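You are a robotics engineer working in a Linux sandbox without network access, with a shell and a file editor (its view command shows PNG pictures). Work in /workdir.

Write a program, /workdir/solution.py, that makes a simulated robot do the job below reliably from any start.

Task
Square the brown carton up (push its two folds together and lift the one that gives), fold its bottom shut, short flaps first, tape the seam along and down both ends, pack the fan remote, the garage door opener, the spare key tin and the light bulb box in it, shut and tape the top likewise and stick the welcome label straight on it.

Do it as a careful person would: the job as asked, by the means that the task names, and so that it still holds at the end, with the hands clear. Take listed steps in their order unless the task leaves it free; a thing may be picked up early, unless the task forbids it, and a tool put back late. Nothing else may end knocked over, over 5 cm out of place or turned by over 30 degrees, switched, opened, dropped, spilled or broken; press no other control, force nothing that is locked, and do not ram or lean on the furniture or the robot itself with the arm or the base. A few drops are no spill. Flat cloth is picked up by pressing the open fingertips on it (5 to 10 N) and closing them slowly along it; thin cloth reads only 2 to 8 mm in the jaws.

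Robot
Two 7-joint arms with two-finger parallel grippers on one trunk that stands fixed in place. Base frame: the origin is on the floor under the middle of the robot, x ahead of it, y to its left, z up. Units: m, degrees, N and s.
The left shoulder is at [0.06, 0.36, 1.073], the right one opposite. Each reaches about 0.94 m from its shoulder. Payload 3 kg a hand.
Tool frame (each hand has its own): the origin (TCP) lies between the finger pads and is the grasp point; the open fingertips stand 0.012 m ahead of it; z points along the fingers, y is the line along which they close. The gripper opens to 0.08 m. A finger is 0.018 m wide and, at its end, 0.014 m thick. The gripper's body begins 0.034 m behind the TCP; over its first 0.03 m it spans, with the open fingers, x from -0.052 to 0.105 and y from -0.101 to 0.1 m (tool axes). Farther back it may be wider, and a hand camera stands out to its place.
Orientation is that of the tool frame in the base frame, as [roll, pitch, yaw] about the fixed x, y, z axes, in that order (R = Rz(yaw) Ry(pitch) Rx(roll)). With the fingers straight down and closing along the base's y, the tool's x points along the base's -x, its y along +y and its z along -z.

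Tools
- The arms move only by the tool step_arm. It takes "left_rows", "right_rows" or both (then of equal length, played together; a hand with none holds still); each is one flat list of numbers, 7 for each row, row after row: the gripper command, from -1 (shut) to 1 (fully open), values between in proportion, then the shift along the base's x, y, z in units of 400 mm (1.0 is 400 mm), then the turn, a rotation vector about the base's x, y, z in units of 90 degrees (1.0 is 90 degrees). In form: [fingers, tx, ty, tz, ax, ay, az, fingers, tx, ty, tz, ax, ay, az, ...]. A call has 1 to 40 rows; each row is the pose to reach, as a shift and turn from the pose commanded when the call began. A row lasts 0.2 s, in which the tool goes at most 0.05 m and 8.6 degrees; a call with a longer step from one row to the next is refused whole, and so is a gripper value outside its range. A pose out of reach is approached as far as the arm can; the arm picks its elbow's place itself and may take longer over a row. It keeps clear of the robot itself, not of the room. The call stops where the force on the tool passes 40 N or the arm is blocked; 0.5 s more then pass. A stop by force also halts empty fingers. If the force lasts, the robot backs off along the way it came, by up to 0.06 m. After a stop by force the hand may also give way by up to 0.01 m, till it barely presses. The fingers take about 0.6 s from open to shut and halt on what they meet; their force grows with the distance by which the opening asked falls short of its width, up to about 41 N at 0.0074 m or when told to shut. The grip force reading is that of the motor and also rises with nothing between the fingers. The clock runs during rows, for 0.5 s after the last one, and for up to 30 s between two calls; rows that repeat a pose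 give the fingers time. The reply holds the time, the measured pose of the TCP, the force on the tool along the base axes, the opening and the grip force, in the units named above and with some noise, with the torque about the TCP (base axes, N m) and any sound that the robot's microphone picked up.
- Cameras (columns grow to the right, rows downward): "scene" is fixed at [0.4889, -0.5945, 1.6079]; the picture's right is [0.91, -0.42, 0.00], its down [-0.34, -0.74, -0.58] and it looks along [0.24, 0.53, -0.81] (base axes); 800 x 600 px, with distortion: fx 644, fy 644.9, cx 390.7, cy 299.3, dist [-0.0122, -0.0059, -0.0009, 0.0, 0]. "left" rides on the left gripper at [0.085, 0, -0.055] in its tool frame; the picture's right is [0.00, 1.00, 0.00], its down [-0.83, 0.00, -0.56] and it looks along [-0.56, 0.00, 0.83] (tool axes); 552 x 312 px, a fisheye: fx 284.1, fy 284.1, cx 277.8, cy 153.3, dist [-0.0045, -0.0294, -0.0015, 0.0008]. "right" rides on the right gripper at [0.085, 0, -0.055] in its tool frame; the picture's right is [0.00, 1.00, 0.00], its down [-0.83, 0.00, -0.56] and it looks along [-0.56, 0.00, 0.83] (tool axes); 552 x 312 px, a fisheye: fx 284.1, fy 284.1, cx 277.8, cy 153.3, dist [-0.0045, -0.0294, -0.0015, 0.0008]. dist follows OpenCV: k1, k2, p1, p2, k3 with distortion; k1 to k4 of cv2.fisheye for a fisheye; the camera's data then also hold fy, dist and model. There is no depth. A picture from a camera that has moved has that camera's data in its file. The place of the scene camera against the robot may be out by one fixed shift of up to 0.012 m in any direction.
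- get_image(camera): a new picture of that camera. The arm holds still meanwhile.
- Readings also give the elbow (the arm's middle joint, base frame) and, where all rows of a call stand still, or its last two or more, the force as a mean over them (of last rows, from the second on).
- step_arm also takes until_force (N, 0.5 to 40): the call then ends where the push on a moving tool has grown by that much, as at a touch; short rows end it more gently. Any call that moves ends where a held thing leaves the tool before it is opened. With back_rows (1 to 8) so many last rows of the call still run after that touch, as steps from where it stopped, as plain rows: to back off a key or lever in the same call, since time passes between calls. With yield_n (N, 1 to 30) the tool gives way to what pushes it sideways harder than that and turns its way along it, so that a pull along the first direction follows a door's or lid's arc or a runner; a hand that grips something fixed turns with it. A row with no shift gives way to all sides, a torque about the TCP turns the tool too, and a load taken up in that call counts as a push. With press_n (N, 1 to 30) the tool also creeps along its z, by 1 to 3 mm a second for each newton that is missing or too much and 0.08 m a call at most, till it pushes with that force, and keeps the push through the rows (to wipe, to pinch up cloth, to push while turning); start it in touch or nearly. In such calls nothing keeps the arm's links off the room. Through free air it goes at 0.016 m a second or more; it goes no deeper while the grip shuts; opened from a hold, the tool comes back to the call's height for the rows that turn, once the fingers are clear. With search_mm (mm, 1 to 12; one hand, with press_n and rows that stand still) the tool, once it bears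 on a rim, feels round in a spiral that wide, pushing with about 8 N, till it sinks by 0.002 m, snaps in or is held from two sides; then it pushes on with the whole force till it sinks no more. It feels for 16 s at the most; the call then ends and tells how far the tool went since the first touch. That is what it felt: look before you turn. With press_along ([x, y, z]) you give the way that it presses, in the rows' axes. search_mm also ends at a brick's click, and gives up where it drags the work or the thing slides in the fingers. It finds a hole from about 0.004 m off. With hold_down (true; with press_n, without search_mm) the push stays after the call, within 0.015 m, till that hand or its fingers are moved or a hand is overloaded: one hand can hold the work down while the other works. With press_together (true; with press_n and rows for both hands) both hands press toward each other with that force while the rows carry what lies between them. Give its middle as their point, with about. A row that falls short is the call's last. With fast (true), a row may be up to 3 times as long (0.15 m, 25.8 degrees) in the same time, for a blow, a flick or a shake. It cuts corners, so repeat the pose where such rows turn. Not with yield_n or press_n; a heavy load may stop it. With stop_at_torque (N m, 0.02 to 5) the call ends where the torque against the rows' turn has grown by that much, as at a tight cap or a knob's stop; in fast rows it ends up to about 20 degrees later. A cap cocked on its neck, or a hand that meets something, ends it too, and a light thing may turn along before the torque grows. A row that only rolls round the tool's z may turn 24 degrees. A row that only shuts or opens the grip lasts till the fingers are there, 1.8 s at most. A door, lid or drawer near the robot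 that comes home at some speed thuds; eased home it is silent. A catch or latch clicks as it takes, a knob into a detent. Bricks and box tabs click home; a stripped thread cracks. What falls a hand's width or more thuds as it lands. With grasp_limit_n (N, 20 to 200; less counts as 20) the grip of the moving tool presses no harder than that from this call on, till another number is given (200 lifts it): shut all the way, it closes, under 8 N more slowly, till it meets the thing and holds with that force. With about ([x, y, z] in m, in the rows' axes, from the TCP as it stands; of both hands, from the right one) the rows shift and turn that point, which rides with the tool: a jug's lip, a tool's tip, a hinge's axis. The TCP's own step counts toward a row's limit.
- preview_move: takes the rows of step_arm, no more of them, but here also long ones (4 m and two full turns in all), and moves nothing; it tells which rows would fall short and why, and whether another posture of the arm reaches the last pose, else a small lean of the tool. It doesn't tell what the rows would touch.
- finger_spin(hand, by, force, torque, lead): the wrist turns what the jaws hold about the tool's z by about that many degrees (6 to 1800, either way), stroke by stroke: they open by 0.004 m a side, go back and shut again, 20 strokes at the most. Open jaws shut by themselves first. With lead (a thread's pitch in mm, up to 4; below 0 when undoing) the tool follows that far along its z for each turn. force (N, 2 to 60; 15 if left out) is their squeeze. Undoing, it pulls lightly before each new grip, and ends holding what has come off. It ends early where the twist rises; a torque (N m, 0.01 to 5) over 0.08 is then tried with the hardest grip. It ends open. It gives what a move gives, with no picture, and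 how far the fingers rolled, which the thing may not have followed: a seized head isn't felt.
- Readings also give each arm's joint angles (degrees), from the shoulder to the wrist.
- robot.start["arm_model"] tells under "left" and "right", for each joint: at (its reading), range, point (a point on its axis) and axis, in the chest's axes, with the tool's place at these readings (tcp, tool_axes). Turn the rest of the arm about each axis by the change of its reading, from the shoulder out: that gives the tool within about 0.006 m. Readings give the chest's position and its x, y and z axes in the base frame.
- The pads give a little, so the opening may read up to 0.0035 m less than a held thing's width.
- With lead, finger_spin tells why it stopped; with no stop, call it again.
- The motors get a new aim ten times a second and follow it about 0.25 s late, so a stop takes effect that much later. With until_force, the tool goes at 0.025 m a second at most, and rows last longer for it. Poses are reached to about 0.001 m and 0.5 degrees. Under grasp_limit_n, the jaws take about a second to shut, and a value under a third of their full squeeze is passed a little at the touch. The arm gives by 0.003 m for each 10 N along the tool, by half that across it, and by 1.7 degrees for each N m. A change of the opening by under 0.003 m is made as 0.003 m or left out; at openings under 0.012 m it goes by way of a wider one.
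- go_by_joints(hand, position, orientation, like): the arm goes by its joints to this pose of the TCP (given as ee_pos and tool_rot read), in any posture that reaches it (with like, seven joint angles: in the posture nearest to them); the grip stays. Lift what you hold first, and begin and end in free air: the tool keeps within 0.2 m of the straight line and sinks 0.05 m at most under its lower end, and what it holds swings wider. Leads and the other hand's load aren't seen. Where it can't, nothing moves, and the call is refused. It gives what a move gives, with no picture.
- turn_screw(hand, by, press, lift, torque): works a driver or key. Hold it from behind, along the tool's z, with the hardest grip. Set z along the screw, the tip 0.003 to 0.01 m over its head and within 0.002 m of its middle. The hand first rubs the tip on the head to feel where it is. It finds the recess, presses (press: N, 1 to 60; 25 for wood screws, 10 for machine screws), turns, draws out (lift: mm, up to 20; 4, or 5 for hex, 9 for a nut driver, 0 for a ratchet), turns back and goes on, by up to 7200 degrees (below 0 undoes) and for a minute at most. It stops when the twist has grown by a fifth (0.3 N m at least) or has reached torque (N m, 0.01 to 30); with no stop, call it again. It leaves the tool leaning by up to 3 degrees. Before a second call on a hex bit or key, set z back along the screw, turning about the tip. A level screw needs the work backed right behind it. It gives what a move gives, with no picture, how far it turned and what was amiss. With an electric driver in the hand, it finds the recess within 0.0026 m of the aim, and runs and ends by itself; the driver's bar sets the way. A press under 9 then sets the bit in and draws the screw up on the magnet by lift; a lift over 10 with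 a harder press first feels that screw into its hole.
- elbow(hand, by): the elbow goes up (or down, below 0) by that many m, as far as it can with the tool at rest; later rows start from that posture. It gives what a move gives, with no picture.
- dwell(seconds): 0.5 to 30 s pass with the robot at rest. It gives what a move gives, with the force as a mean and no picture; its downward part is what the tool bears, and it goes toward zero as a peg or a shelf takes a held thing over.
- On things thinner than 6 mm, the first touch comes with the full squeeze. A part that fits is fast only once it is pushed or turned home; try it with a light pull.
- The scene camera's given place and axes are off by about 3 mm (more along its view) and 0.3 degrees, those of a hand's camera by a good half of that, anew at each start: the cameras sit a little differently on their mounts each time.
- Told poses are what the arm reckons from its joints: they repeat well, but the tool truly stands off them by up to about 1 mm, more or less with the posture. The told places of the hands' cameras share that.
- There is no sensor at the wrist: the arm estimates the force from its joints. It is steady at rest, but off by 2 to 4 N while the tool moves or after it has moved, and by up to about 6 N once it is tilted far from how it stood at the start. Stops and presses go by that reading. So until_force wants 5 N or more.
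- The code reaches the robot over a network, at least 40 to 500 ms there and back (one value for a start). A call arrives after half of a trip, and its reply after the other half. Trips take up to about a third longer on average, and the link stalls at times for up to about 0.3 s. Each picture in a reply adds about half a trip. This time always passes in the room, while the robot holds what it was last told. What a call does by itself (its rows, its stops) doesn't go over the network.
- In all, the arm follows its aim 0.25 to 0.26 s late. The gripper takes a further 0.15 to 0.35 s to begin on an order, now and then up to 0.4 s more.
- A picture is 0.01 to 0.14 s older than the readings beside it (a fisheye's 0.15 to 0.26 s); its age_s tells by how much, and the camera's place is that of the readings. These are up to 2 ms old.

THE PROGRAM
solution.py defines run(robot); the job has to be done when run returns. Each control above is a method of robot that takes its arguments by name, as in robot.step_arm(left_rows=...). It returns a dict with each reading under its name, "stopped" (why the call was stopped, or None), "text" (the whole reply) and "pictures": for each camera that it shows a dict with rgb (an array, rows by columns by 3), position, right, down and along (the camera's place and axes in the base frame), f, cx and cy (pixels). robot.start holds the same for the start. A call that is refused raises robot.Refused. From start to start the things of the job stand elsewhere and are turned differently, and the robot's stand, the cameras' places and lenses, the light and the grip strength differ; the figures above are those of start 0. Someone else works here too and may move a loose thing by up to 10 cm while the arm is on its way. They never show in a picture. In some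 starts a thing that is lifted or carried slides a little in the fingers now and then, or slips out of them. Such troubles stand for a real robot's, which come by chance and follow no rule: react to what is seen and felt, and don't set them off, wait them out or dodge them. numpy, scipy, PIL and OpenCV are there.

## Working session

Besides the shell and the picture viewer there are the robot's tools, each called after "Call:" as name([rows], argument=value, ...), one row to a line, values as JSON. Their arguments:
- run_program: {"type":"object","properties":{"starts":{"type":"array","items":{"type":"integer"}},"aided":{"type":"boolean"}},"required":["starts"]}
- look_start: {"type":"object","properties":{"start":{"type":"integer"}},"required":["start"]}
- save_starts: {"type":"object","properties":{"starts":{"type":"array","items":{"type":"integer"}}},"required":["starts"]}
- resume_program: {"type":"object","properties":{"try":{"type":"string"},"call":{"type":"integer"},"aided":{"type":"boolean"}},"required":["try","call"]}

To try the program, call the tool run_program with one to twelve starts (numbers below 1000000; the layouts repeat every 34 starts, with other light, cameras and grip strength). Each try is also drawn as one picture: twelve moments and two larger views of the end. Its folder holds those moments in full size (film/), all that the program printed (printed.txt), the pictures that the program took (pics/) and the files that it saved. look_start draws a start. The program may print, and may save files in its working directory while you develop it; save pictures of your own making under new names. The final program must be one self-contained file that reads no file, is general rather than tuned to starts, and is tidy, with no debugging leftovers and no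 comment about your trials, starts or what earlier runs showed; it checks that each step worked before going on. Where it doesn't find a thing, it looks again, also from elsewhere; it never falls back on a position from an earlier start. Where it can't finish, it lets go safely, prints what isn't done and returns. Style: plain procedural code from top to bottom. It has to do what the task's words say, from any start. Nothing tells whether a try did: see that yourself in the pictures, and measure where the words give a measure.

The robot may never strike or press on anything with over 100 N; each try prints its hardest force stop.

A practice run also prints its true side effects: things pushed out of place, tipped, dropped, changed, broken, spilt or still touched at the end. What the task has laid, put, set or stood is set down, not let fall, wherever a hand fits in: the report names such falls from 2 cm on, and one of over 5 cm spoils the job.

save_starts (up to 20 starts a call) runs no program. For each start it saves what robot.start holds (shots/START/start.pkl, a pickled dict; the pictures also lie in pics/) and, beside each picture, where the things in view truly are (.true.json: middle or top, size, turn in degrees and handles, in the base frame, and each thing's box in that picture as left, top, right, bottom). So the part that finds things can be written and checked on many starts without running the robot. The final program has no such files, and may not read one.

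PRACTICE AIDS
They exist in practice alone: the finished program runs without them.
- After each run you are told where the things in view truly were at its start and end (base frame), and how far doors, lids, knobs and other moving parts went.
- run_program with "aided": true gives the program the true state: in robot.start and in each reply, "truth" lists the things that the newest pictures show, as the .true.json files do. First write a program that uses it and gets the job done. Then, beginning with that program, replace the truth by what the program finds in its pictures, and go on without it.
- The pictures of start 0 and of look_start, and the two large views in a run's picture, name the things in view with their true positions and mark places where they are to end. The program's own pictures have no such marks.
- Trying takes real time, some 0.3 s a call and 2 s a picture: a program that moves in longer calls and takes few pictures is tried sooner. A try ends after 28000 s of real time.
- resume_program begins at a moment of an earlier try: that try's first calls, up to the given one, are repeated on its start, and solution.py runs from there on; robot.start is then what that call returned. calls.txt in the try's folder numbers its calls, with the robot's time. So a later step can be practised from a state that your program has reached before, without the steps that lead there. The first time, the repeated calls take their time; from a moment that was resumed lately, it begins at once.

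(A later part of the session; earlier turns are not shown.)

Call:
resume_program(try="048_start2", call=20, aided=true)

```text
start 2: the program ran to its end; ended at 70 s after 25 calls; force stops 0; side effects: ho carton right is still touched; ho carton back is still touched; ho carton left is still touched; picture: runs/050_start2/film.png
truly, at the start (base frame, m): brown carton middle [0.665, -0.216, 0.742], turned -78.0 degrees; fan remote middle [0.522, -0.069, 0.75], turned -178.0 degrees; brown carton inside top [0.621, -0.225, 0.823], turned -78.0 degrees; garage door opener middle [0.482, 0.134, 0.75], turned -131.0 degrees; spare key tin middle [0.53, 0.03, 0.752], turned 79.0 degrees; light bulb box middle [0.679, 0.117, 0.759], turned 123.0 degrees; welcome label middle [0.673, -0.016, 0.815], turned -89.0 degrees; brown carton back bottom flap middle [0.607, -0.391, 0.751], turned to 0.0 degrees (shut 90.0, open 0.0); brown carton front bottom flap middle [0.575, -0.235, 0.742], turned to 0.0 degrees (shut 90.0, open 0.0); brown carton left bottom flap middle [0.573, -0.204, 0.748], turned to 0.0 degrees (shut 90.0, open 0.0); brown carton right bottom flap middle [0.617, -0.42, 0.745], turned to -0.0 degrees (shut 90.0, open 0.0); brown carton back wall middle [0.697, -0.373, 0.751], turned to 178.0 degrees (shut 90.0, open 0.0); brown carton left wall middle [0.659, -0.187, 0.748], turned to 2.0 degrees (shut 90.0, open 0.0); label feeder middle [0.699, -0.016, 0.777], turned -89.0 degrees; brown carton right wall middle [0.703, -0.403, 0.745], turned to 2.0 degrees (shut 90.0, open 0.0)
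truly, at the end (base frame, m): brown carton middle [0.601, -0.303, 0.744], turned -89.0 degrees; fan remote middle [0.522, -0.069, 0.75], turned -178.0 degrees; brown carton inside top [0.556, -0.305, 0.825], turned -89.0 degrees; garage door opener middle [0.482, 0.134, 0.75], turned -131.0 degrees; spare key tin middle [0.53, 0.03, 0.752], turned 79.0 degrees; light bulb box middle [0.679, 0.117, 0.759], turned 123.0 degrees; welcome label middle [0.673, -0.016, 0.815], turned -89.0 degrees; brown carton back wall middle [0.6, -0.272, 0.904], turned to 78.1 degrees (shut 90.0, open 0.0); brown carton left wall middle [0.599, -0.176, 0.826], turned to 101.9 degrees (shut 90.0, open 0.0); brown carton right wall middle [0.602, -0.399, 0.823], turned to 101.9 degrees (shut 90.0, open 0.0); brown carton back top flap middle [0.692, -0.271, 0.904], turned to 0.0 degrees (shut 90.0, open 0.0); brown carton back bottom flap middle [0.509, -0.274, 0.904], turned to 0.0 degrees (shut 90.0, open 0.0); brown carton left top flap middle [0.686, -0.174, 0.826], turned to 0.0 degrees (shut 90.0, open 0.0); brown carton left bottom flap middle [0.511, -0.177, 0.826], turned to 0.0 degrees (shut 90.0, open 0.0); brown carton right top flap middle [0.69, -0.398, 0.822], turned to -0.0 degrees (shut 90.0, open 0.0); brown carton right bottom flap middle [0.515, -0.401, 0.822], turned to -0.0 degrees (shut 90.0, open 0.0)
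truly, parts that move: brown carton back bottom flap turns from 90 (shut) to 0 (open) degrees: 0 at the start, 0 to 0 on the way, 0 at the end; brown carton front bottom flap turns from 90 (shut) to 0 (open) degrees: 0 at the start, 0 to 0.1 on the way, 0.1 at the end; brown carton left bottom flap turns from 90 (shut) to 0 (open) degrees: 0 at the start, 0 to 0 on the way, 0 at the end; brown carton right bottom flap turns from 90 (shut) to 0 (open) degrees: -0 at the start, -0 to -0 on the way, -0 at the end; brown carton back wall turns from 90 (shut) to 0 (open) degrees: 178 at the start, 78.1 to 178 on the way, 78.1 at the end; brown carton left wall turns from 90 (shut) to 0 (open) degrees: 2 at the start, 2 to 101.9 on the way, 101.9 at the end; brown carton right wall turns from 90 (shut) to 0 (open) degrees: 2 at the start, 2 to 101.9 on the way, 101.9 at the end; brown carton back top flap turns from 90 (shut) to 0 (open) degrees: 0 at the start, 0 to 0 on the way, 0 at the end
-0.028 t54 |l [0.602, -0.17, 0.754] F[-1.2, 23.3, 5.2] w0.04 |r [0.604, -0.518, 0.764] F[2.1, -23.1, -2.0] w0.08
[174.9, 0.3, -179.4] [179.9, -0.9, 91.1]
10 t56 |l [0.604, -0.17, 0.754] F[-1.0, 24.4, 5.0] w0.04 |r [0.605, -0.516, 0.787] F[4.3, -20.8, 0.4] w0.08
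  [q10] C[0.6, -0.288, 0.742] y-89.0 t0 bbf=0 btf=0 bw=168.9 ftf=0.1 lbf=0 ltf=0 lw=11.2 rtf=-0 rw=11.2
20 t58 |l [0.602, -0.174, 0.754] F[-0.5, 15.7, 2.3] w0.04 |r [0.605, -0.513, 0.814] F[1.5, -12.4, 1.6] w0.08
  [q20] C[0.6, -0.292, 0.742] y-89.0 t0 bbf=0 btf=0 bw=158.9 ftf=0.1 lbf=0 ltf=0 lw=21.1 rtf=-0 rw=21.1
35 t60 |l [0.6, -0.177, 0.754] F[0.1, 7.4, 0.2] w0.04 |r [0.604, -0.498, 0.851] F[0.9, -4.4, 0.0] w0.08
  [q35] C[0.6, -0.296, 0.742] y-89.0 t0 bbf=0 btf=0 bw=144.3 ftf=0.1 lbf=0 ltf=0 lw=35.7 rtf=-0 rw=35.7
55 t62 |l [0.601, -0.174, 0.756] F[-1.5, 8.5, 5.3] w0.04 |r [0.604, -0.461, 0.89] F[1.5, -7.1, 1.2] w0.08
  [q55] C[0.6, -0.297, 0.742] y-89.0 t0 bbf=0 btf=0 bw=125.4 lbf=0 ltf=0 lw=54.6 rbf=-0 rtf=-0 rw=54.6
75 t65 |l [0.602, -0.15, 0.758] F[-1.0, 8.4, 9.7] w0.04 |r [0.603, -0.408, 0.914] F[1.1, -7.0, 4.2] w0.08
  [q75] C[0.6, -0.297, 0.742] y-89.0 t0 bbf=0 btf=0 bw=104.8 lbf=0 ltf=0 lw=75.2 rbf=-0 rtf=-0 rw=75.2
90 t68 |l [0.601, -0.135, 0.754] F[0.7, 8.3, 3.2] w0.04 |r [0.603, -0.366, 0.919] F[1.7, -4.1, 4.3] w0.08
  [q90] C[0.601, -0.301, 0.742] y-89.0 t0 bbf=0 btf=0 bw=87.8 lbf=0 ltf=0 lw=92.2 rbf=-0 rtf=-0 rw=92.2
100 t69 |l [0.601, -0.124, 0.754] F[0.3, 11.1, 2.5] w0.0403 |r [0.602, -0.343, 0.917] F[2.2, -14.2, 3.1] w0.08
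  [q100] C[0.601, -0.303, 0.744] y-89.0 t1 bbf=0 btf=0 bw=78.1 lbf=0 ltf=0 lw=101.9 rbf=-0 rtf=-0 rw=101.9
```

```bash
cd /workdir; ls w; cat w/mk.sh; cat w/p1_base.py
```

```text
b.png
dev.py
dw.py
e1.py
e_flip.py
e_long.py
e_prep.py
e_short.py
e_short2.py
geo.py
k1.py
k2.py
k3.py
kin.py
lib0.py
lib1.py
lib2.py
m0.png
m1.png
m2.png
mk.sh
mont.py
p1_base.py
p3_carton.py
t.png
v.sh
#!/bin/bash
cd /workdir/w; parts=$(ls p[0-9]_*.py)
if [ "$1" = final ]; then for f in $parts; do cat $f; [ $f != $(echo $parts | awk '{print $NF}') ] && printf '\n\n'; done > ../solution.py; else cat $parts dw.py ${1:-e1.py} > ../solution.py; fi
python -m pyflakes ../solution.py 2>/dev/null | grep -v redefinition | head; python -c "import ast;ast.parse(open('/workdir/solution.py').read())"
"""Square, tape, pack, shut and label a carton with two arms."""
import math
from types import SimpleNamespace

import cv2
import numpy as np
from scipy.optimize import least_squares
from scipy.spatial.transform import Rotation

# ---------------------------------------------------------------- geometry

X, Y, UP = np.eye(3)
HANDS = ("left", "right")
TABLE = 0.74
TIP = 0.012                     # fingertips ahead of the TCP

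S = SimpleNamespace()           # the robot, its last reading and what is known of the scene


class Failed(Exception):
    """A step could not be done."""


def vec(*v):
    return np.array(v, float)


def unit(v):
    return np.asarray(v, float) / np.linalg.norm(v)


def sin(degrees):
    return np.sin(np.radians(degrees))


def cos(degrees):
    return np.cos(np.radians(degrees))


def wrap(degrees, period=360):
    return (degrees + period / 2) % period - period / 2


def rot(axis, degrees):
    return Rotation.from_rotvec(unit(axis) * math.radians(degrees)).as_matrix()


def angle_between(R1, R2):
    return math.degrees(Rotation.from_matrix(R1 @ R2.T).magnitude())


def heading(yaw):
    return vec(cos(yaw), sin(yaw), 0)


def yaw_of(v):
    return math.degrees(math.atan2(v[1], v[0]))


def left_of(v):
    return np.cross(UP, v)


def at_height(p, z):
    return vec(p[0], p[1], z)


def frame(z, x):
    """Tool orientation with the fingers along z and the camera toward x."""
    z = unit(z)
    x = unit(x - z * (x @ z))
    return np.column_stack([x, np.cross(z, x), z])


def lean(toward, degrees):
    """Straight down, swung by so many degrees toward a level direction."""
    return -UP * cos(degrees) + toward * sin(degrees)


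DOWN = frame(-UP, -X)


# ---------------------------------------------------------------- motion

def pose(hand):
    R = Rotation.from_euler("xyz", S.reading[hand + "_tool_rot"], degrees=True).as_matrix()
    return vec(*S.reading[hand + "_ee_pos"]), R


def force(hand):
    return vec(*S.reading[hand + "_force"])


def width(hand):
    return S.reading[hand + "_grip_width"]


def note(reading):
    S.reading = reading
    S.heard += " ".join(line for line in reading["text"].splitlines() if line.startswith("heard"))


def rows_through(ways, step, turn):
    """Cut the hands' waypoints (place, orientation, opening; None keeps it) into rows played together."""
    rows = {hand: [] for hand in ways}
    last = {hand: (*S.aim[hand], S.opening[hand]) for hand in ways}
    for i in range(max(len(way) for way in ways.values())):
        legs, count = {}, 1
        for hand, way in ways.items():
            given = (*way[min(i, len(way) - 1)], None, None)
            p, R, opening = (old if new is None else new for old, new in zip(last[hand], given))
            shift, swing = p - last[hand][0], Rotation.from_matrix(R @ last[hand][1].T).as_rotvec()
            legs[hand] = shift, swing, opening
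            count = max(count, np.linalg.norm(shift) / step, math.degrees(np.linalg.norm(swing)) / turn)
        count = math.ceil(count - 1e-6)
        for hand, (shift, swing, opening) in legs.items():
            p, R, _ = last[hand]
            rows[hand] += [(p + shift * k / count, Rotation.from_rotvec(swing * k / count).as_matrix() @ R, opening)
                           for k in range(1, count + 1)]
            last[hand] = rows[hand][-1]
    return rows


def move(left=None, right=None, step=0.04, turn=8.0, hold=0, touch=(), **options):
    """Take the hands through their waypoints; False if the robot stopped or fell short.

    The hands named in touch end pressing on something, so their aim stays beyond where they stand.
    """
    ways = {hand: way for hand, way in zip(HANDS, (left, right)) if way}
    rows = {hand: r + r[-1:] * hold for hand, r in rows_through(ways, step, turn).items()}
    first, total = 0, len(next(iter(rows.values())))
    while first < total:
        end = min(total, first + 40)
        for hand in ways:
            end = next((k for k in range(first, end) if angle_between(rows[hand][k][1], S.aim[hand][1]) > 165), end)
        for hand in ways:
            p0, R0 = S.aim[hand]
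            options[hand + "_rows"] = [
                float(v) for p, R, opening in rows[hand][first:end]
                for v in (min(1, opening / 0.04 - 1), *(p - p0) / 0.4,
                          *Rotation.from_matrix(R @ R0.T).as_rotvec() / (math.pi / 2))]
        note(S.robot.step_arm(**options))
        arrived = not S.reading["stopped"]
        for hand in ways:
            p, R, S.opening[hand] = rows[hand][end - 1]
            here = pose(hand)
            if "press_n" not in options and (np.linalg.norm(here[0] - p) > 0.025 or angle_between(here[1], R) > 7):
                arrived = False
            S.aim[hand] = (p, R) if arrived and hand in touch else here
        if not arrived:
            return False
        first = end
    return True


def go(hand, *waypoints, touch=False, **options):
    return move(**{hand: waypoints}, touch=(hand,) if touch else (), **options)


def shift(hand, by, **options):
    return go(hand, (S.aim[hand][0] + by,), **options)


def jaws(hand, opening, **options):
    return go(hand, (None, None, opening), **options)


def swing(hand, p, R, like):
    """Go by the joints, into the posture nearest to like."""
    euler = Rotation.from_matrix(R).as_euler("xyz", degrees=True)
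    note(S.robot.go_by_joints(hand=hand, position=p.tolist(), orientation=euler.tolist(), like=list(like)))
    S.aim[hand] = pose(hand)


def wait(seconds):
    note(S.robot.dwell(seconds=seconds))


def begin(robot):
    S.robot, S.heard = robot, ""
    note(robot.start)
    S.aim = {hand: pose(hand) for hand in HANDS}
    S.opening = {hand: width(hand) for hand in HANDS}


# ---------------------------------------------------------------- cameras

CAMERA_PLACE = vec(0.085, 0, -0.055)
CAMERA_AXES = np.column_stack([Y, unit([-0.827, 0, -0.562]), unit([-0.562, 0, 0.827])])


def viewpoint(eye, target, up):
    """Tool pose that puts the hand's camera at eye, looking at target, the picture's top toward up."""
    along = unit(target - eye)
    down = unit(along * (up @ along) - up)
    R = np.column_stack([np.cross(down, along), down, along]) @ CAMERA_AXES.T
    return eye - R @ CAMERA_PLACE, R


def picture(camera):
    return S.robot.get_image(camera=camera)["pictures"][camera]


def project(view, points):
    """Pixels of points in the base frame; far outside the picture where the camera can't see them."""
    d = np.asarray(points, float) - view["position"]
    x, y, z = d @ view["right"], d @ view["down"], d @ view["along"]
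    k = view["dist"]
    if view["model"] == "fisheye":
        r = np.maximum(np.hypot(x, y), 1e-9)
        t = np.arctan2(r, z)
        scale = t * np.polyval([*k[::-1], 1], t * t) / r
        u, v, unseen = x * scale, y * scale, t > 1.15
    else:
        a, b = x / np.maximum(z, 1e-6), y / np.maximum(z, 1e-6)
        r2 = np.minimum(a * a + b * b, 1.2)
        scale = np.polyval([k[4], k[1], k[0], 1], r2)
        u = a * scale + 2 * k[2] * a * b + k[3] * (r2 + 2 * a * a)
        v = b * scale + 2 * k[3] * a * b + k[2] * (r2 + 2 * b * b)
        unseen = r2 >= 1.2
    pixels = np.stack([view["cx"] + view["f"] * u, view["cy"] + view["fy"] * v], -1)
    return np.where(np.asarray(unseen)[..., None], -1000.0, pixels)
```

```bash
cd /workdir; cat w/p3_carton.py; cat w/dw.py; cat w/e1.py; ls runs | tail -20
```

```text
# ---------------------------------------------------------------- hands

SHOULDER = {"left": vec(0.06, 0.36, 1.073), "right": vec(0.06, -0.36, 1.073)}
SIDE = {"left": 1, "right": -1}
UPRIGHT_POSTURE = {"left": (25, 5, 5, 120, 0, 60, 0), "right": (25, 5, 5, 120, 0, 60, 0)}
POINTING_POSTURE = (60, 35, 10, 110, -112, 85, -45)
TAPING_POSTURE = (-10, 35, 10, 90, 80, 90, 60)


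def need(condition, trouble):
    if not condition:
        raise Failed(trouble)


def wrist_for(hand, p, camera):
    """The last joint's angle with the fingers down at p and the camera toward the given direction."""
    return wrap(SIDE[hand] * (yaw_of(camera) - 180 - yaw_of(p - SHOULDER[hand])) + 45) - 45


def easier(hand, p, axis):
    """Of the two directions of an axis, the one for the camera that is farther from the wrist's stops."""
    return min((axis, -axis), key=lambda camera: abs(wrist_for(hand, p, camera) + 45))


def way_to(hand, p, R, height):
    """Waypoints for a roughly downward hand to a pose, over the given height, the wrist turning its free way."""
    p0, R0 = S.aim[hand]
    high = max(height, min(p0[2], p[2]))
    a, b = at_height(p0, max(high, p0[2])), at_height(p, max(high, p[2]))
    twist = SIDE[hand] * (wrist_for(hand, b, R[:, 0]) - wrist_for(hand, a, R0[:, 0]))
    twist += yaw_of(b - SHOULDER[hand]) - yaw_of(a - SHOULDER[hand])
    middle = [((a + b) / 2, rot(UP, twist / 2) @ R0)] if abs(twist) > 120 else []
    return [(a, R0), *middle, (b, R), (p, R)]


def reach(hand, p, R, height=1.05, opening=None):
    """Bring a roughly downward hand to a pose through free air."""
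    way = way_to(hand, p, R, height)
    way[1] += (opening,)
    if not go(hand, *way):
        shift(hand, UP * max(0.0, height - pose(hand)[0][2]))
        swing(hand, at_height(p, max(height, p[2])), R, (*UPRIGHT_POSTURE[hand][:6], wrist_for(hand, p, R[:, 0])))
        need(go(hand, (p, R, opening)), f"the {hand} hand can't get to its place")


def press(hand, newtons, along, *waypoints, hold=8, **options):
    return go(hand, *(waypoints or [(None,)]), press_n=newtons, press_along=along.tolist(), hold=hold, **options)


def watch_pose(hand, centre):
    """Where a hand waits, with its camera on the carton."""
    eye = at_height(centre, 1.22) + vec(-0.19, 0.31 * SIDE[hand], 0)
    return viewpoint(eye, at_height(centre, 0.88), -UP)


def stand_back(centre, hands=HANDS):
    """Raise the hands to where they watch the carton, each in its upright posture."""
    ways = {}
    for hand in hands:
        p, R = watch_pose(hand, centre)
        ways[hand] = [*way_to(hand, p, R, 1.08)[:-1], (p, R, 0.08)]
    move(**ways)
    for hand in hands:
        p, R = watch_pose(hand, centre)
        like = (*UPRIGHT_POSTURE[hand][:6], wrist_for(hand, p, R[:, 0]))
        if np.abs(vec(*S.reading[hand + "_joint angles"]) - like).max() > 75 or np.linalg.norm(pose(hand)[0] - p) > 0.02:
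            swing(hand, p, R, like)


# ---------------------------------------------------------------- tape gun

GUN_HEIGHT = 0.769
GUN_GRIP = (-0.04, -0.0175)     # on the handle, along and across the gun from its middle
ROLLER = vec(-0.1825, -0.0335, 0)   # in the tool frame
ROLLER_RADIUS = 0.012


def gun_grip(centre, nose):
    return at_height(centre, GUN_HEIGHT) + nose * GUN_GRIP[0] + left_of(nose) * GUN_GRIP[1], frame(-UP, -nose)


def take_gun():
    for _ in range(4):
        p, R = gun_grip(*S.gun)
        reach("right", p + UP * 0.15, R, opening=0.08)
        S.gun = see_gun()
        p, R = gun_grip(*S.gun)
        if go("right", (p + UP * 0.06, R, 0.06), (p, R), step=0.02):
            jaws("right", 0)
            if 0.018 < width("right") < 0.026 and shift("right", UP * 0.06, step=0.015):
                return
        jaws("right", 0.06)
    raise Failed("the tape gun can't be gripped")


def put_gun(centre, nose):
    p, R = gun_grip(centre, nose)
    go("right", (at_height(p, S.aim["right"][0][2]), R), (p + UP * 0.012, R))
    go("right", (p,), step=0.004, hold=1)
    jaws("right", 0.06)
    shift("right", UP * 0.1)
    S.gun = centre, nose


# ---------------------------------------------------------------- squaring

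FLAT_SPOT = vec(0.60, -0.38, 0)
WORK_SPOT = vec(0.61, -0.24, 0)
PACK_SPOT = vec(0.61, -0.38, 0)
GUN_SPOT = vec(0.66, -0.80, 0)


def fetch_flat():
    """Slide the flat carton under the fingertips to its spot, its folds to the left and right."""
    for _ in range(4):
        reach("right", *viewpoint(at_height(S.flat[0], 1.15) - X * 0.14, at_height(S.flat[0], TABLE), -X), opening=0.08)
        centre, along = S.flat = see_flat()
        turn = wrap(-90 - yaw_of(along))
        if np.linalg.norm(centre - FLAT_SPOT) < 0.02 and abs(turn) < 5:
            return
        R = frame(-UP, -left_of(along))
        reach("right", at_height(centre + along * 0.03, 0.775), R, height=0.9, opening=0.08)
        press("right", 10, -UP)
        z = S.aim["right"][0][2]
        way = [(at_height(FLAT_SPOT + rot(UP, t) @ along * 0.03, z), rot(UP, t) @ R) for t in np.linspace(0, turn, 4)]
        press("right", 10, -UP, *way, hold=1, step=0.01, turn=4)
        shift("right", UP * 0.04, step=0.01)
        S.flat = FLAT_SPOT, -Y
    raise Failed("the flat carton won't slide into place")


def square_up():
    """Push the folds together, lift the right one and take the walls well past square, as they spring back."""
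    centre, along = S.flat
    fold, hinge = centre - along * 0.19, centre + along * 0.03
    stop = at_height(fold - along * 0.011, TABLE + TIP + 0.0015)

    def lifter(angle, gap, tilt=6):
        R = frame(lean(-along, tilt), -left_of(along))
        corner = at_height(hinge, 0.7435) + 0.16 * (along * cos(angle) + UP * sin(angle))
        outward = along * cos(tilt) - UP * sin(tilt)
        return corner + along * gap - UP * 0.003 - outward * 0.039 - R[:, 2] * TIP, R, 0.078

    def backstop(angle):
        return (stop - along * max(0.0, 0.043 - 0.055 * cos(angle) / sin(angle)),)

    R = frame(-UP, -along)
    reach("left", stop - along * 0.012 + UP * 0.06, R, height=0.95, opening=0.04)
    reach("right", lifter(2, 0.012)[0] + UP * 0.06, lifter(2, 0)[1], height=0.9, opening=0.078)
    move([(stop - along * 0.012,), (stop,)], [lifter(2, 0.012), lifter(2, 0.004)], step=0.01, hold=1)
    gap, idle = 0.004, force("left")
    while (idle - force("left")) @ along < 20 and gap > -0.04:
        gap -= 0.004
        go("right", lifter(2, gap), step=0.003, touch=True)
    rb(round(gap,3)); print(S.reading['right_tool_rot'],S.reading['left_tool_rot'])
    for a0, a1 in ((2, 10), (10, 20), (20, 35), (35, 55), (55, 75), (75, 90), (90, 100)):
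        angles = np.linspace(a0, a1, 5)[1:]
        move([backstop(a) for a in angles],
             [lifter(a, np.interp(a, [8, 30], [gap, -0.010])) for a in angles], step=0.008, touch=HANDS)
        rb(a1); snap(f'q{a1}', 'right')

# ======================================================== DEV ONLY
import pickle
np.set_printoptions(precision=4, suppress=True, linewidth=170)
_note = note
def note(reading):
    _note(reading)
    if reading is S.robot.start: return
    odd = [l for l in reading['text'].split('\n') if l.strip() and not any(l.startswith(k + ':') for k in reading) and not l.startswith(('stops so', 'taken'))]
    if odd and 'as much as was asked' not in odd[0]: print('   !!', *[o[:220] for o in odd])
_move = move
def move(*a, **k):
    ok = _move(*a, **k)
    if not ok and not S.reading['stopped']: print('   SHORT', S.reading['left_joint angles'], S.reading['right_joint angles'])
    return ok
_begin = begin
def begin(robot):
    _begin(robot); S.T = {}
    for h in HANDS:
        if S.reading[h + '_finger_force'] > 8: S.opening[h] = 0
def picture(camera):
    r = S.robot.get_image(camera=camera)
    t = r.get('truth') or []
    if isinstance(t, dict): t = t.get('things', t)
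    S.Tnow = {x['name']: x for x in t}; S.T.update(S.Tnow)
    return r['pictures'][camera]
def snap(name, c='scene', show=True):
    P = picture(c); cv2.imwrite(name + '.png', P['rgb'][..., ::-1]); T = S.Tnow; o = []
    for k, v in T.items():
        if k.startswith('brown carton ') and 'now' in v: o.append(''.join(w[0] for w in k.split()[2:]) + '=%g' % v['now'])
    if 'brown carton' in T: v = T['brown carton']; o.append(f"C{v['centre']} y{v['yaw']} t{v['tilt']}")
    if show: print('  [%s]' % name, ' '.join(sorted(o)))
    return T
def rb(tag='', *hs):
    r = S.reading
    print(tag, 't%.0f' % r['clock'], *[f"|{h[0]} {np.round(r[h+'_ee_pos'],3).tolist()} F{r[h+'_force']} w{r[h+'_grip_width']}" for h in hs or HANDS])
def qq(*hs): print('  q', *[np.round(S.reading[h + '_joint angles']).astype(int).tolist() for h in hs or HANDS])
def tt(*names):
    for n in names:
        v = S.Tnow.get(n); print('  ', n, v and {k: v[k] for k in v if k not in ('name', 'box')})
def keep(tag, cam):
    P = picture(cam); S.nk = getattr(S, 'nk', 0) + 1
    Q = {k: v for k, v in P.items() if k != 'rgb'}; Q['png'] = cv2.imencode('.png', P['rgb'][..., ::-1])[1]
    Q.update(truth=S.Tnow, tag=tag, cam=cam, opening=width(cam) if cam != 'scene' else 0, poses={h: pose(h) for h in HANDS})
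    pickle.dump(Q, open('v%03d_%s_%s.pkl' % (S.nk, tag.replace(' ', '-'), cam), 'wb')); return S.Tnow
def flat_true(T):
    if 'brown carton' in T:
        v = T['brown carton']; e = heading(v['yaw']); return at_height(v['centre'], 0) + e * .08, e
    v = T['brown carton back wall']; e = -left_of(-vec(*v['axis'])); return at_height(v['centre'], 0) - e * .08, unit(e)
def see_flat(): return flat_true(keep('flat', 'right'))
def see_gun():
    v = keep('gun', 'right')['red tape gun']; return at_height(v['centre'], 0), heading(v['yaw'])
def survey():
    move(left=[(*viewpoint(vec(.44, .08, 1.2), vec(.63, .08, TABLE), -X), .08)], right=[(*viewpoint(vec(.44, -.42, 1.2), vec(.65, -.42, TABLE), -X), .08)]); qq()
    keep('survey', 'left'); keep('survey', 'right'); keep('survey', 'scene')
    S.flat = flat_true(S.T); v = S.T['red tape gun']; S.gun = at_height(v['centre'], 0), heading(v['yaw'])
    S.items = {n: (at_height(S.T[n]['centre'], 0), heading(S.T[n]['yaw'])) for n in ('fan remote', 'garage door opener', 'spare key tin', 'light bulb box')}
    v = S.T['welcome label']; S.label = at_height(v['centre'], 0), heading(v['yaw'] + 90)
def run(robot):
    begin(robot); S.flat=vec(.6024,-.381,0),heading(-89)
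    square_up()
039_start19
040_start19
041_start19
042_start19
043_start19
044_start19
045_start19
046_start19
047_start1
047_start12
047_start17
047_start24
047_start26
047_start3
047_start30
047_start5
047_start6
048_start2
049_start2
050_start2
```

```bash
cd /workdir; cat w/e_short2.py; echo ------; cat w/e_prep.py; echo ------; cat w/e_flip.py; echo -----; cat runs/050_start2/printed.txt | tail -30; tail -8 runs/050_start2/calls.txt; ls runs/050_start2
```

```text
def flap_pose(H,s,n,f,r,th=55,ph=25,across=-0.01):
    t,p,fr=math.radians(th),math.radians(ph),math.radians(f)
    z=math.cos(t)*s-math.sin(t)*UP; yu=math.sin(t)*s+math.cos(t)*UP
    R=frame(z,math.cos(p)*n-math.sin(p)*yu)
    d=math.sin(fr)*s+math.cos(fr)*UP; nf=-math.cos(fr)*s+math.sin(fr)*UP
    reach=0.009*abs(R[:,0]@nf)+0.014*abs(R[:,1]@nf)
    tip=H+r*d+nf*(0.002+reach)+n*across
    return tip-0.012*z,R,-1
def boxpose(T):
    v=T['brown carton']; e=Rz(v['yaw'])@[1,0,0]; n=-np.cross(UP,e)
    return A([*v['centre'][:2],0])-n*0.0815,e,n
def run(robot):
    init(robot)
    C=A([0.601,-0.1945,0]); e=Rz(-85)@[1,0,0]; n=-np.cross(UP,e)
    sd={'left':e,'right':-e}
    def fp(h,f,r=0.035,th=45,ph=27,up=0):
        s=sd[h]; p,R,g=flap_pose(C-s*0.112+UP*0.918,s,n,f,r,th,ph); return p+UP*up,R,g
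    path(**{h:[fp(h,55,up=0.03),fp(h,55)] for h in sd})
    F=[70,85,100,115]
    path(**{h:[fp(h,f) for f in F] for h in sd},step=0.008)
    th=lambda f: np.interp(f,[115,170],[45,82])
    for h in sd:
        path(**{h:[fp(h,f,th=th(f)) for f in np.linspace(115,162,8)]},step=0.005,turn=5); robot.dwell(seconds=5); snap('a'+h,h)
        path(**{h:[fp(h,f,th=th(f)) for f in np.linspace(162,115,6)]},step=0.01)
    path(**{h:[fp(h,100),fp(h,85),fp(h,85,up=0.13)] for h in sd},step=0.02)
    C,e,n=boxpose(snap('end','right'))
    R=frame(-UP,n)
    path(left=[([0.5,0.15,1.12],DOWN,None)],right=[(S.cmd['right'][0]+[0,0,0.03],None,0.0)])
    for s,nm in((-n,'n'),(n,'f')):
        H=C-s*0.0815+UP*0.922
        go('right',H+UP*0.13,R,0.0); go('right',H+UP*0.105)
        def P(f,i=0.002):
            fr=math.radians(f); return H+(0.082-i)*(math.sin(fr)*s+math.cos(fr)*UP)+UP*(0.012+0.00175*math.sin(fr))-s*0.003*math.sin(fr),R,None
        go('right',*P(0),step=0.005,hold=1); rb(0)
        for a,b in((0,20),(20,50),(50,88)):
            if not path(right=[P(f) for f in np.linspace(a,b,8)[1:]],hold=1): return
            rb(b); snap(f'{nm}{b}','right')
        robot.dwell(seconds=3)
        path(right=[P(f,-0.002) for f in(70,55,40)]+[(H+s*0.05+UP*0.13,None,None)],step=0.02); C,e,n=boxpose(snap(f'{nm}r','right'))
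    go('right',[0.5,-0.42,1.12],DOWN)
    R=frame(-UP*math.cos(0.5)+e*math.sin(0.5),e)
    T=C-e*0.02+UP*0.924
    go('left',T+UP*0.12-R[:,2]*0.012,R,1.0); snap('l0','left')
    go('left',T+UP*0.02-R[:,2]*0.012,step=0.015); rb('l',"left")
    go('left',T+UP*0.002-R[:,2]*0.012,step=0.005,hold=2); rb('l',"left"); snap('l1','left'); snap('s1')
------
def run(robot):
    init(robot)
    C,e,n=A([0.6135,-0.20,0]),A([1.,0,0]),A([0,-1.,0])
    G=A([0.691,-0.54,0.769]); Q=Rz(-2); gr=G+Q@[-0.04,-0.0175,0]
    R0=frame(e,UP)
    path(right=[(gr+UP*0.3,Q@DOWN,0.5),(gr+UP*0.06,None,None)])
    go('right',gr,step=0.02); go('right',g=-1); go('right',gr+UP*0.1); rb('gun')
    joints('left',C-e*0.2+UP*1.03+A([0,0.06,0]),R0,[60,35,10,110,-112,85,-45]); print(S.r['left_joint angles'],S.r['left_elbow'])
    for s,nm in((-n,'n'),(n,'f')):
        H=C-s*0.0815+UP*0.922-e*0.097
        def P(f,out=0,g=None):
            Q=rot(np.cross(UP,s),f); return H+Q@UP*0.070-e*out,Q@R0,g
        path(left=[P(0,0.05,0.0),P(0)],step=0.025); go('left',g=-1); rb(0,'left')
        path(left=[P(f) for f in np.linspace(0,72,11)[1:]],hold=1); rb(72,'left')
        robot.dwell(seconds=4)
        path(left=[P(f) for f in(64,56,48,40)]); go('left',g=-0.5); path(left=[P(40,0.05)]); snap(f'{nm}r','left')
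    R=frame(-UP*math.cos(0.5)+e*math.sin(0.5),e)
    T=C-e*0.01+UP*0.924
    path(left=[(C-e*0.15+UP*1.06,R,1.0),(T+UP*0.1-R[:,2]*0.012,R,1.0)]); snap('l0','left')
    go('left',T+UP*0.012-R[:,2]*0.012,step=0.015); go('left',g=-0.3); rb('l',"left")
    go('left',T-UP*0.002-R[:,2]*0.012,step=0.005,hold=2); rb('l',"left"); snap('l1','left'); snap('s1')
    go('right',[0.62,-0.52,1.1]); joints('right',*gp(C+e*0.03+UP*0.93+n*0.19,-e,0)[:2],[-10,35,10,90,80,90,60]); path(right=[gp(C+e*0.15+UP*0.90+n*0.06,-e,-5),gp(C+e*0.15+UP*0.874,-e,-10)]); rb('pre');print(S.r['right_joint angles']); snap('s2')
------
def roll(P,half,m,r0,z1,x1):
    def ps(h,r,p,out):
        s=1 if h=='left' else -1
        R=rot(m,r)@frame(-s*m,UP)@Ry(-10)
        return p+s*m*(half+out+0.0015)-R[:,2]*0.012,R,0.0
    H=('left','right')
    path(**{h:[ps(h,r0,P+UP*0.1,0.05),ps(h,r0,P,0.03)] for h in H}); brief('pre'); print(S.r['left_joint angles'],S.r['right_joint angles'])
    path(**{h:[ps(h,r0,P,-0.005)] for h in H},step=0.006,hold=1); brief('sq')
    Q=A([x1,P[1],z1]); hi=0.955
    path(**{h:[ps(h,r0,A([P[0],P[1],hi]),-0.005),ps(h,r0+90,A([x1,P[1],hi]),-0.005),ps(h,r0+90,Q+UP*0.008,-0.005)] for h in H},step=0.02,turn=6); brief('rolled'); snap('r%d'%r0,'left')
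    path(**{h:[ps(h,r0+90,Q,-0.005)] for h in H},step=0.004,hold=1); brief('down')
    path(**{h:[ps(h,r0+90,Q,0.03),ps(h,r0+90,Q+UP*0.06,0.05)] for h in H},step=0.015); print(S.r['left_joint angles'],S.r['right_joint angles'])
def run(robot):
    init(robot)
    C=A([0.6206,-0.1965,0]); e=Rz(1)@[1,0,0]; m=np.cross(UP,e)
    roll(C-e*0.04+UP*0.894,0.08325,m,-45,0.894,0.66); T=snap('b','left'); print(T.get('brown carton'))
    roll(A([0.66-0.055,C[1],0.894]),0.08325,m,-90,0.825,0.64); T=snap('d','left'); print(T.get('brown carton'),T.get('brown carton inside'))
    for k,v in T.items():
        if 'top flap' in k or 'wall' in k: print(k,v['centre'],v['pivot'])
-----
-0.028 t54 |l [0.602, -0.17, 0.754] F[-1.2, 23.3, 5.2] w0.04 |r [0.604, -0.518, 0.764] F[2.1, -23.1, -2.0] w0.08
[174.9, 0.3, -179.4] [179.9, -0.9, 91.1]
10 t56 |l [0.604, -0.17, 0.754] F[-1.0, 24.4, 5.0] w0.04 |r [0.605, -0.516, 0.787] F[4.3, -20.8, 0.4] w0.08
  [q10] C[0.6, -0.288, 0.742] y-89.0 t0 bbf=0 btf=0 bw=168.9 ftf=0.1 lbf=0 ltf=0 lw=11.2 rtf=-0 rw=11.2
20 t58 |l [0.602, -0.174, 0.754] F[-0.5, 15.7, 2.3] w0.04 |r [0.605, -0.513, 0.814] F[1.5, -12.4, 1.6] w0.08
  [q20] C[0.6, -0.292, 0.742] y-89.0 t0 bbf=0 btf=0 bw=158.9 ftf=0.1 lbf=0 ltf=0 lw=21.1 rtf=-0 rw=21.1
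35 t60 |l [0.6, -0.177, 0.754] F[0.1, 7.4, 0.2] w0.04 |r [0.604, -0.498, 0.851] F[0.9, -4.4, 0.0] w0.08
  [q35] C[0.6, -0.296, 0.742] y-89.0 t0 bbf=0 btf=0 bw=144.3 ftf=0.1 lbf=0 ltf=0 lw=35.7 rtf=-0 rw=35.7
55 t62 |l [0.601, -0.174, 0.756] F[-1.5, 8.5, 5.3] w0.04 |r [0.604, -0.461, 0.89] F[1.5, -7.1, 1.2] w0.08
  [q55] C[0.6, -0.297, 0.742] y-89.0 t0 bbf=0 btf=0 bw=125.4 lbf=0 ltf=0 lw=54.6 rbf=-0 rtf=-0 rw=54.6
75 t65 |l [0.602, -0.15, 0.758] F[-1.0, 8.4, 9.7] w0.04 |r [0.603, -0.408, 0.914] F[1.1, -7.0, 4.2] w0.08
  [q75] C[0.6, -0.297, 0.742] y-89.0 t0 bbf=0 btf=0 bw=104.8 lbf=0 ltf=0 lw=75.2 rbf=-0 rtf=-0 rw=75.2
90 t68 |l [0.601, -0.135, 0.754] F[0.7, 8.3, 3.2] w0.04 |r [0.603, -0.366, 0.919] F[1.7, -4.1, 4.3] w0.08
  [q90] C[0.601, -0.301, 0.742] y-89.0 t0 bbf=0 btf=0 bw=87.8 lbf=0 ltf=0 lw=92.2 rbf=-0 rtf=-0 rw=92.2
100 t69 |l [0.601, -0.124, 0.754] F[0.3, 11.1, 2.5] w0.0403 |r [0.602, -0.343, 0.917] F[2.2, -14.2, 3.1] w0.08
  [q100] C[0.601, -0.303, 0.744] y-89.0 t1 bbf=0 btf=0 bw=78.1 lbf=0 ltf=0 lw=101.9 rbf=-0 rtf=-0 rw=101.9
38 62.5 s step_arm
39 62.7 s get_image
40 65.0 s step_arm
41 65.2 s get_image
42 67.6 s step_arm
43 67.7 s get_image
44 69.3 s step_arm
45 69.4 s get_image
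calls.txt
film
film.png
pics
printed.txt
q10.png
q100.png
q20.png
q35.png
q55.png
q75.png
q90.png
solution.py
```

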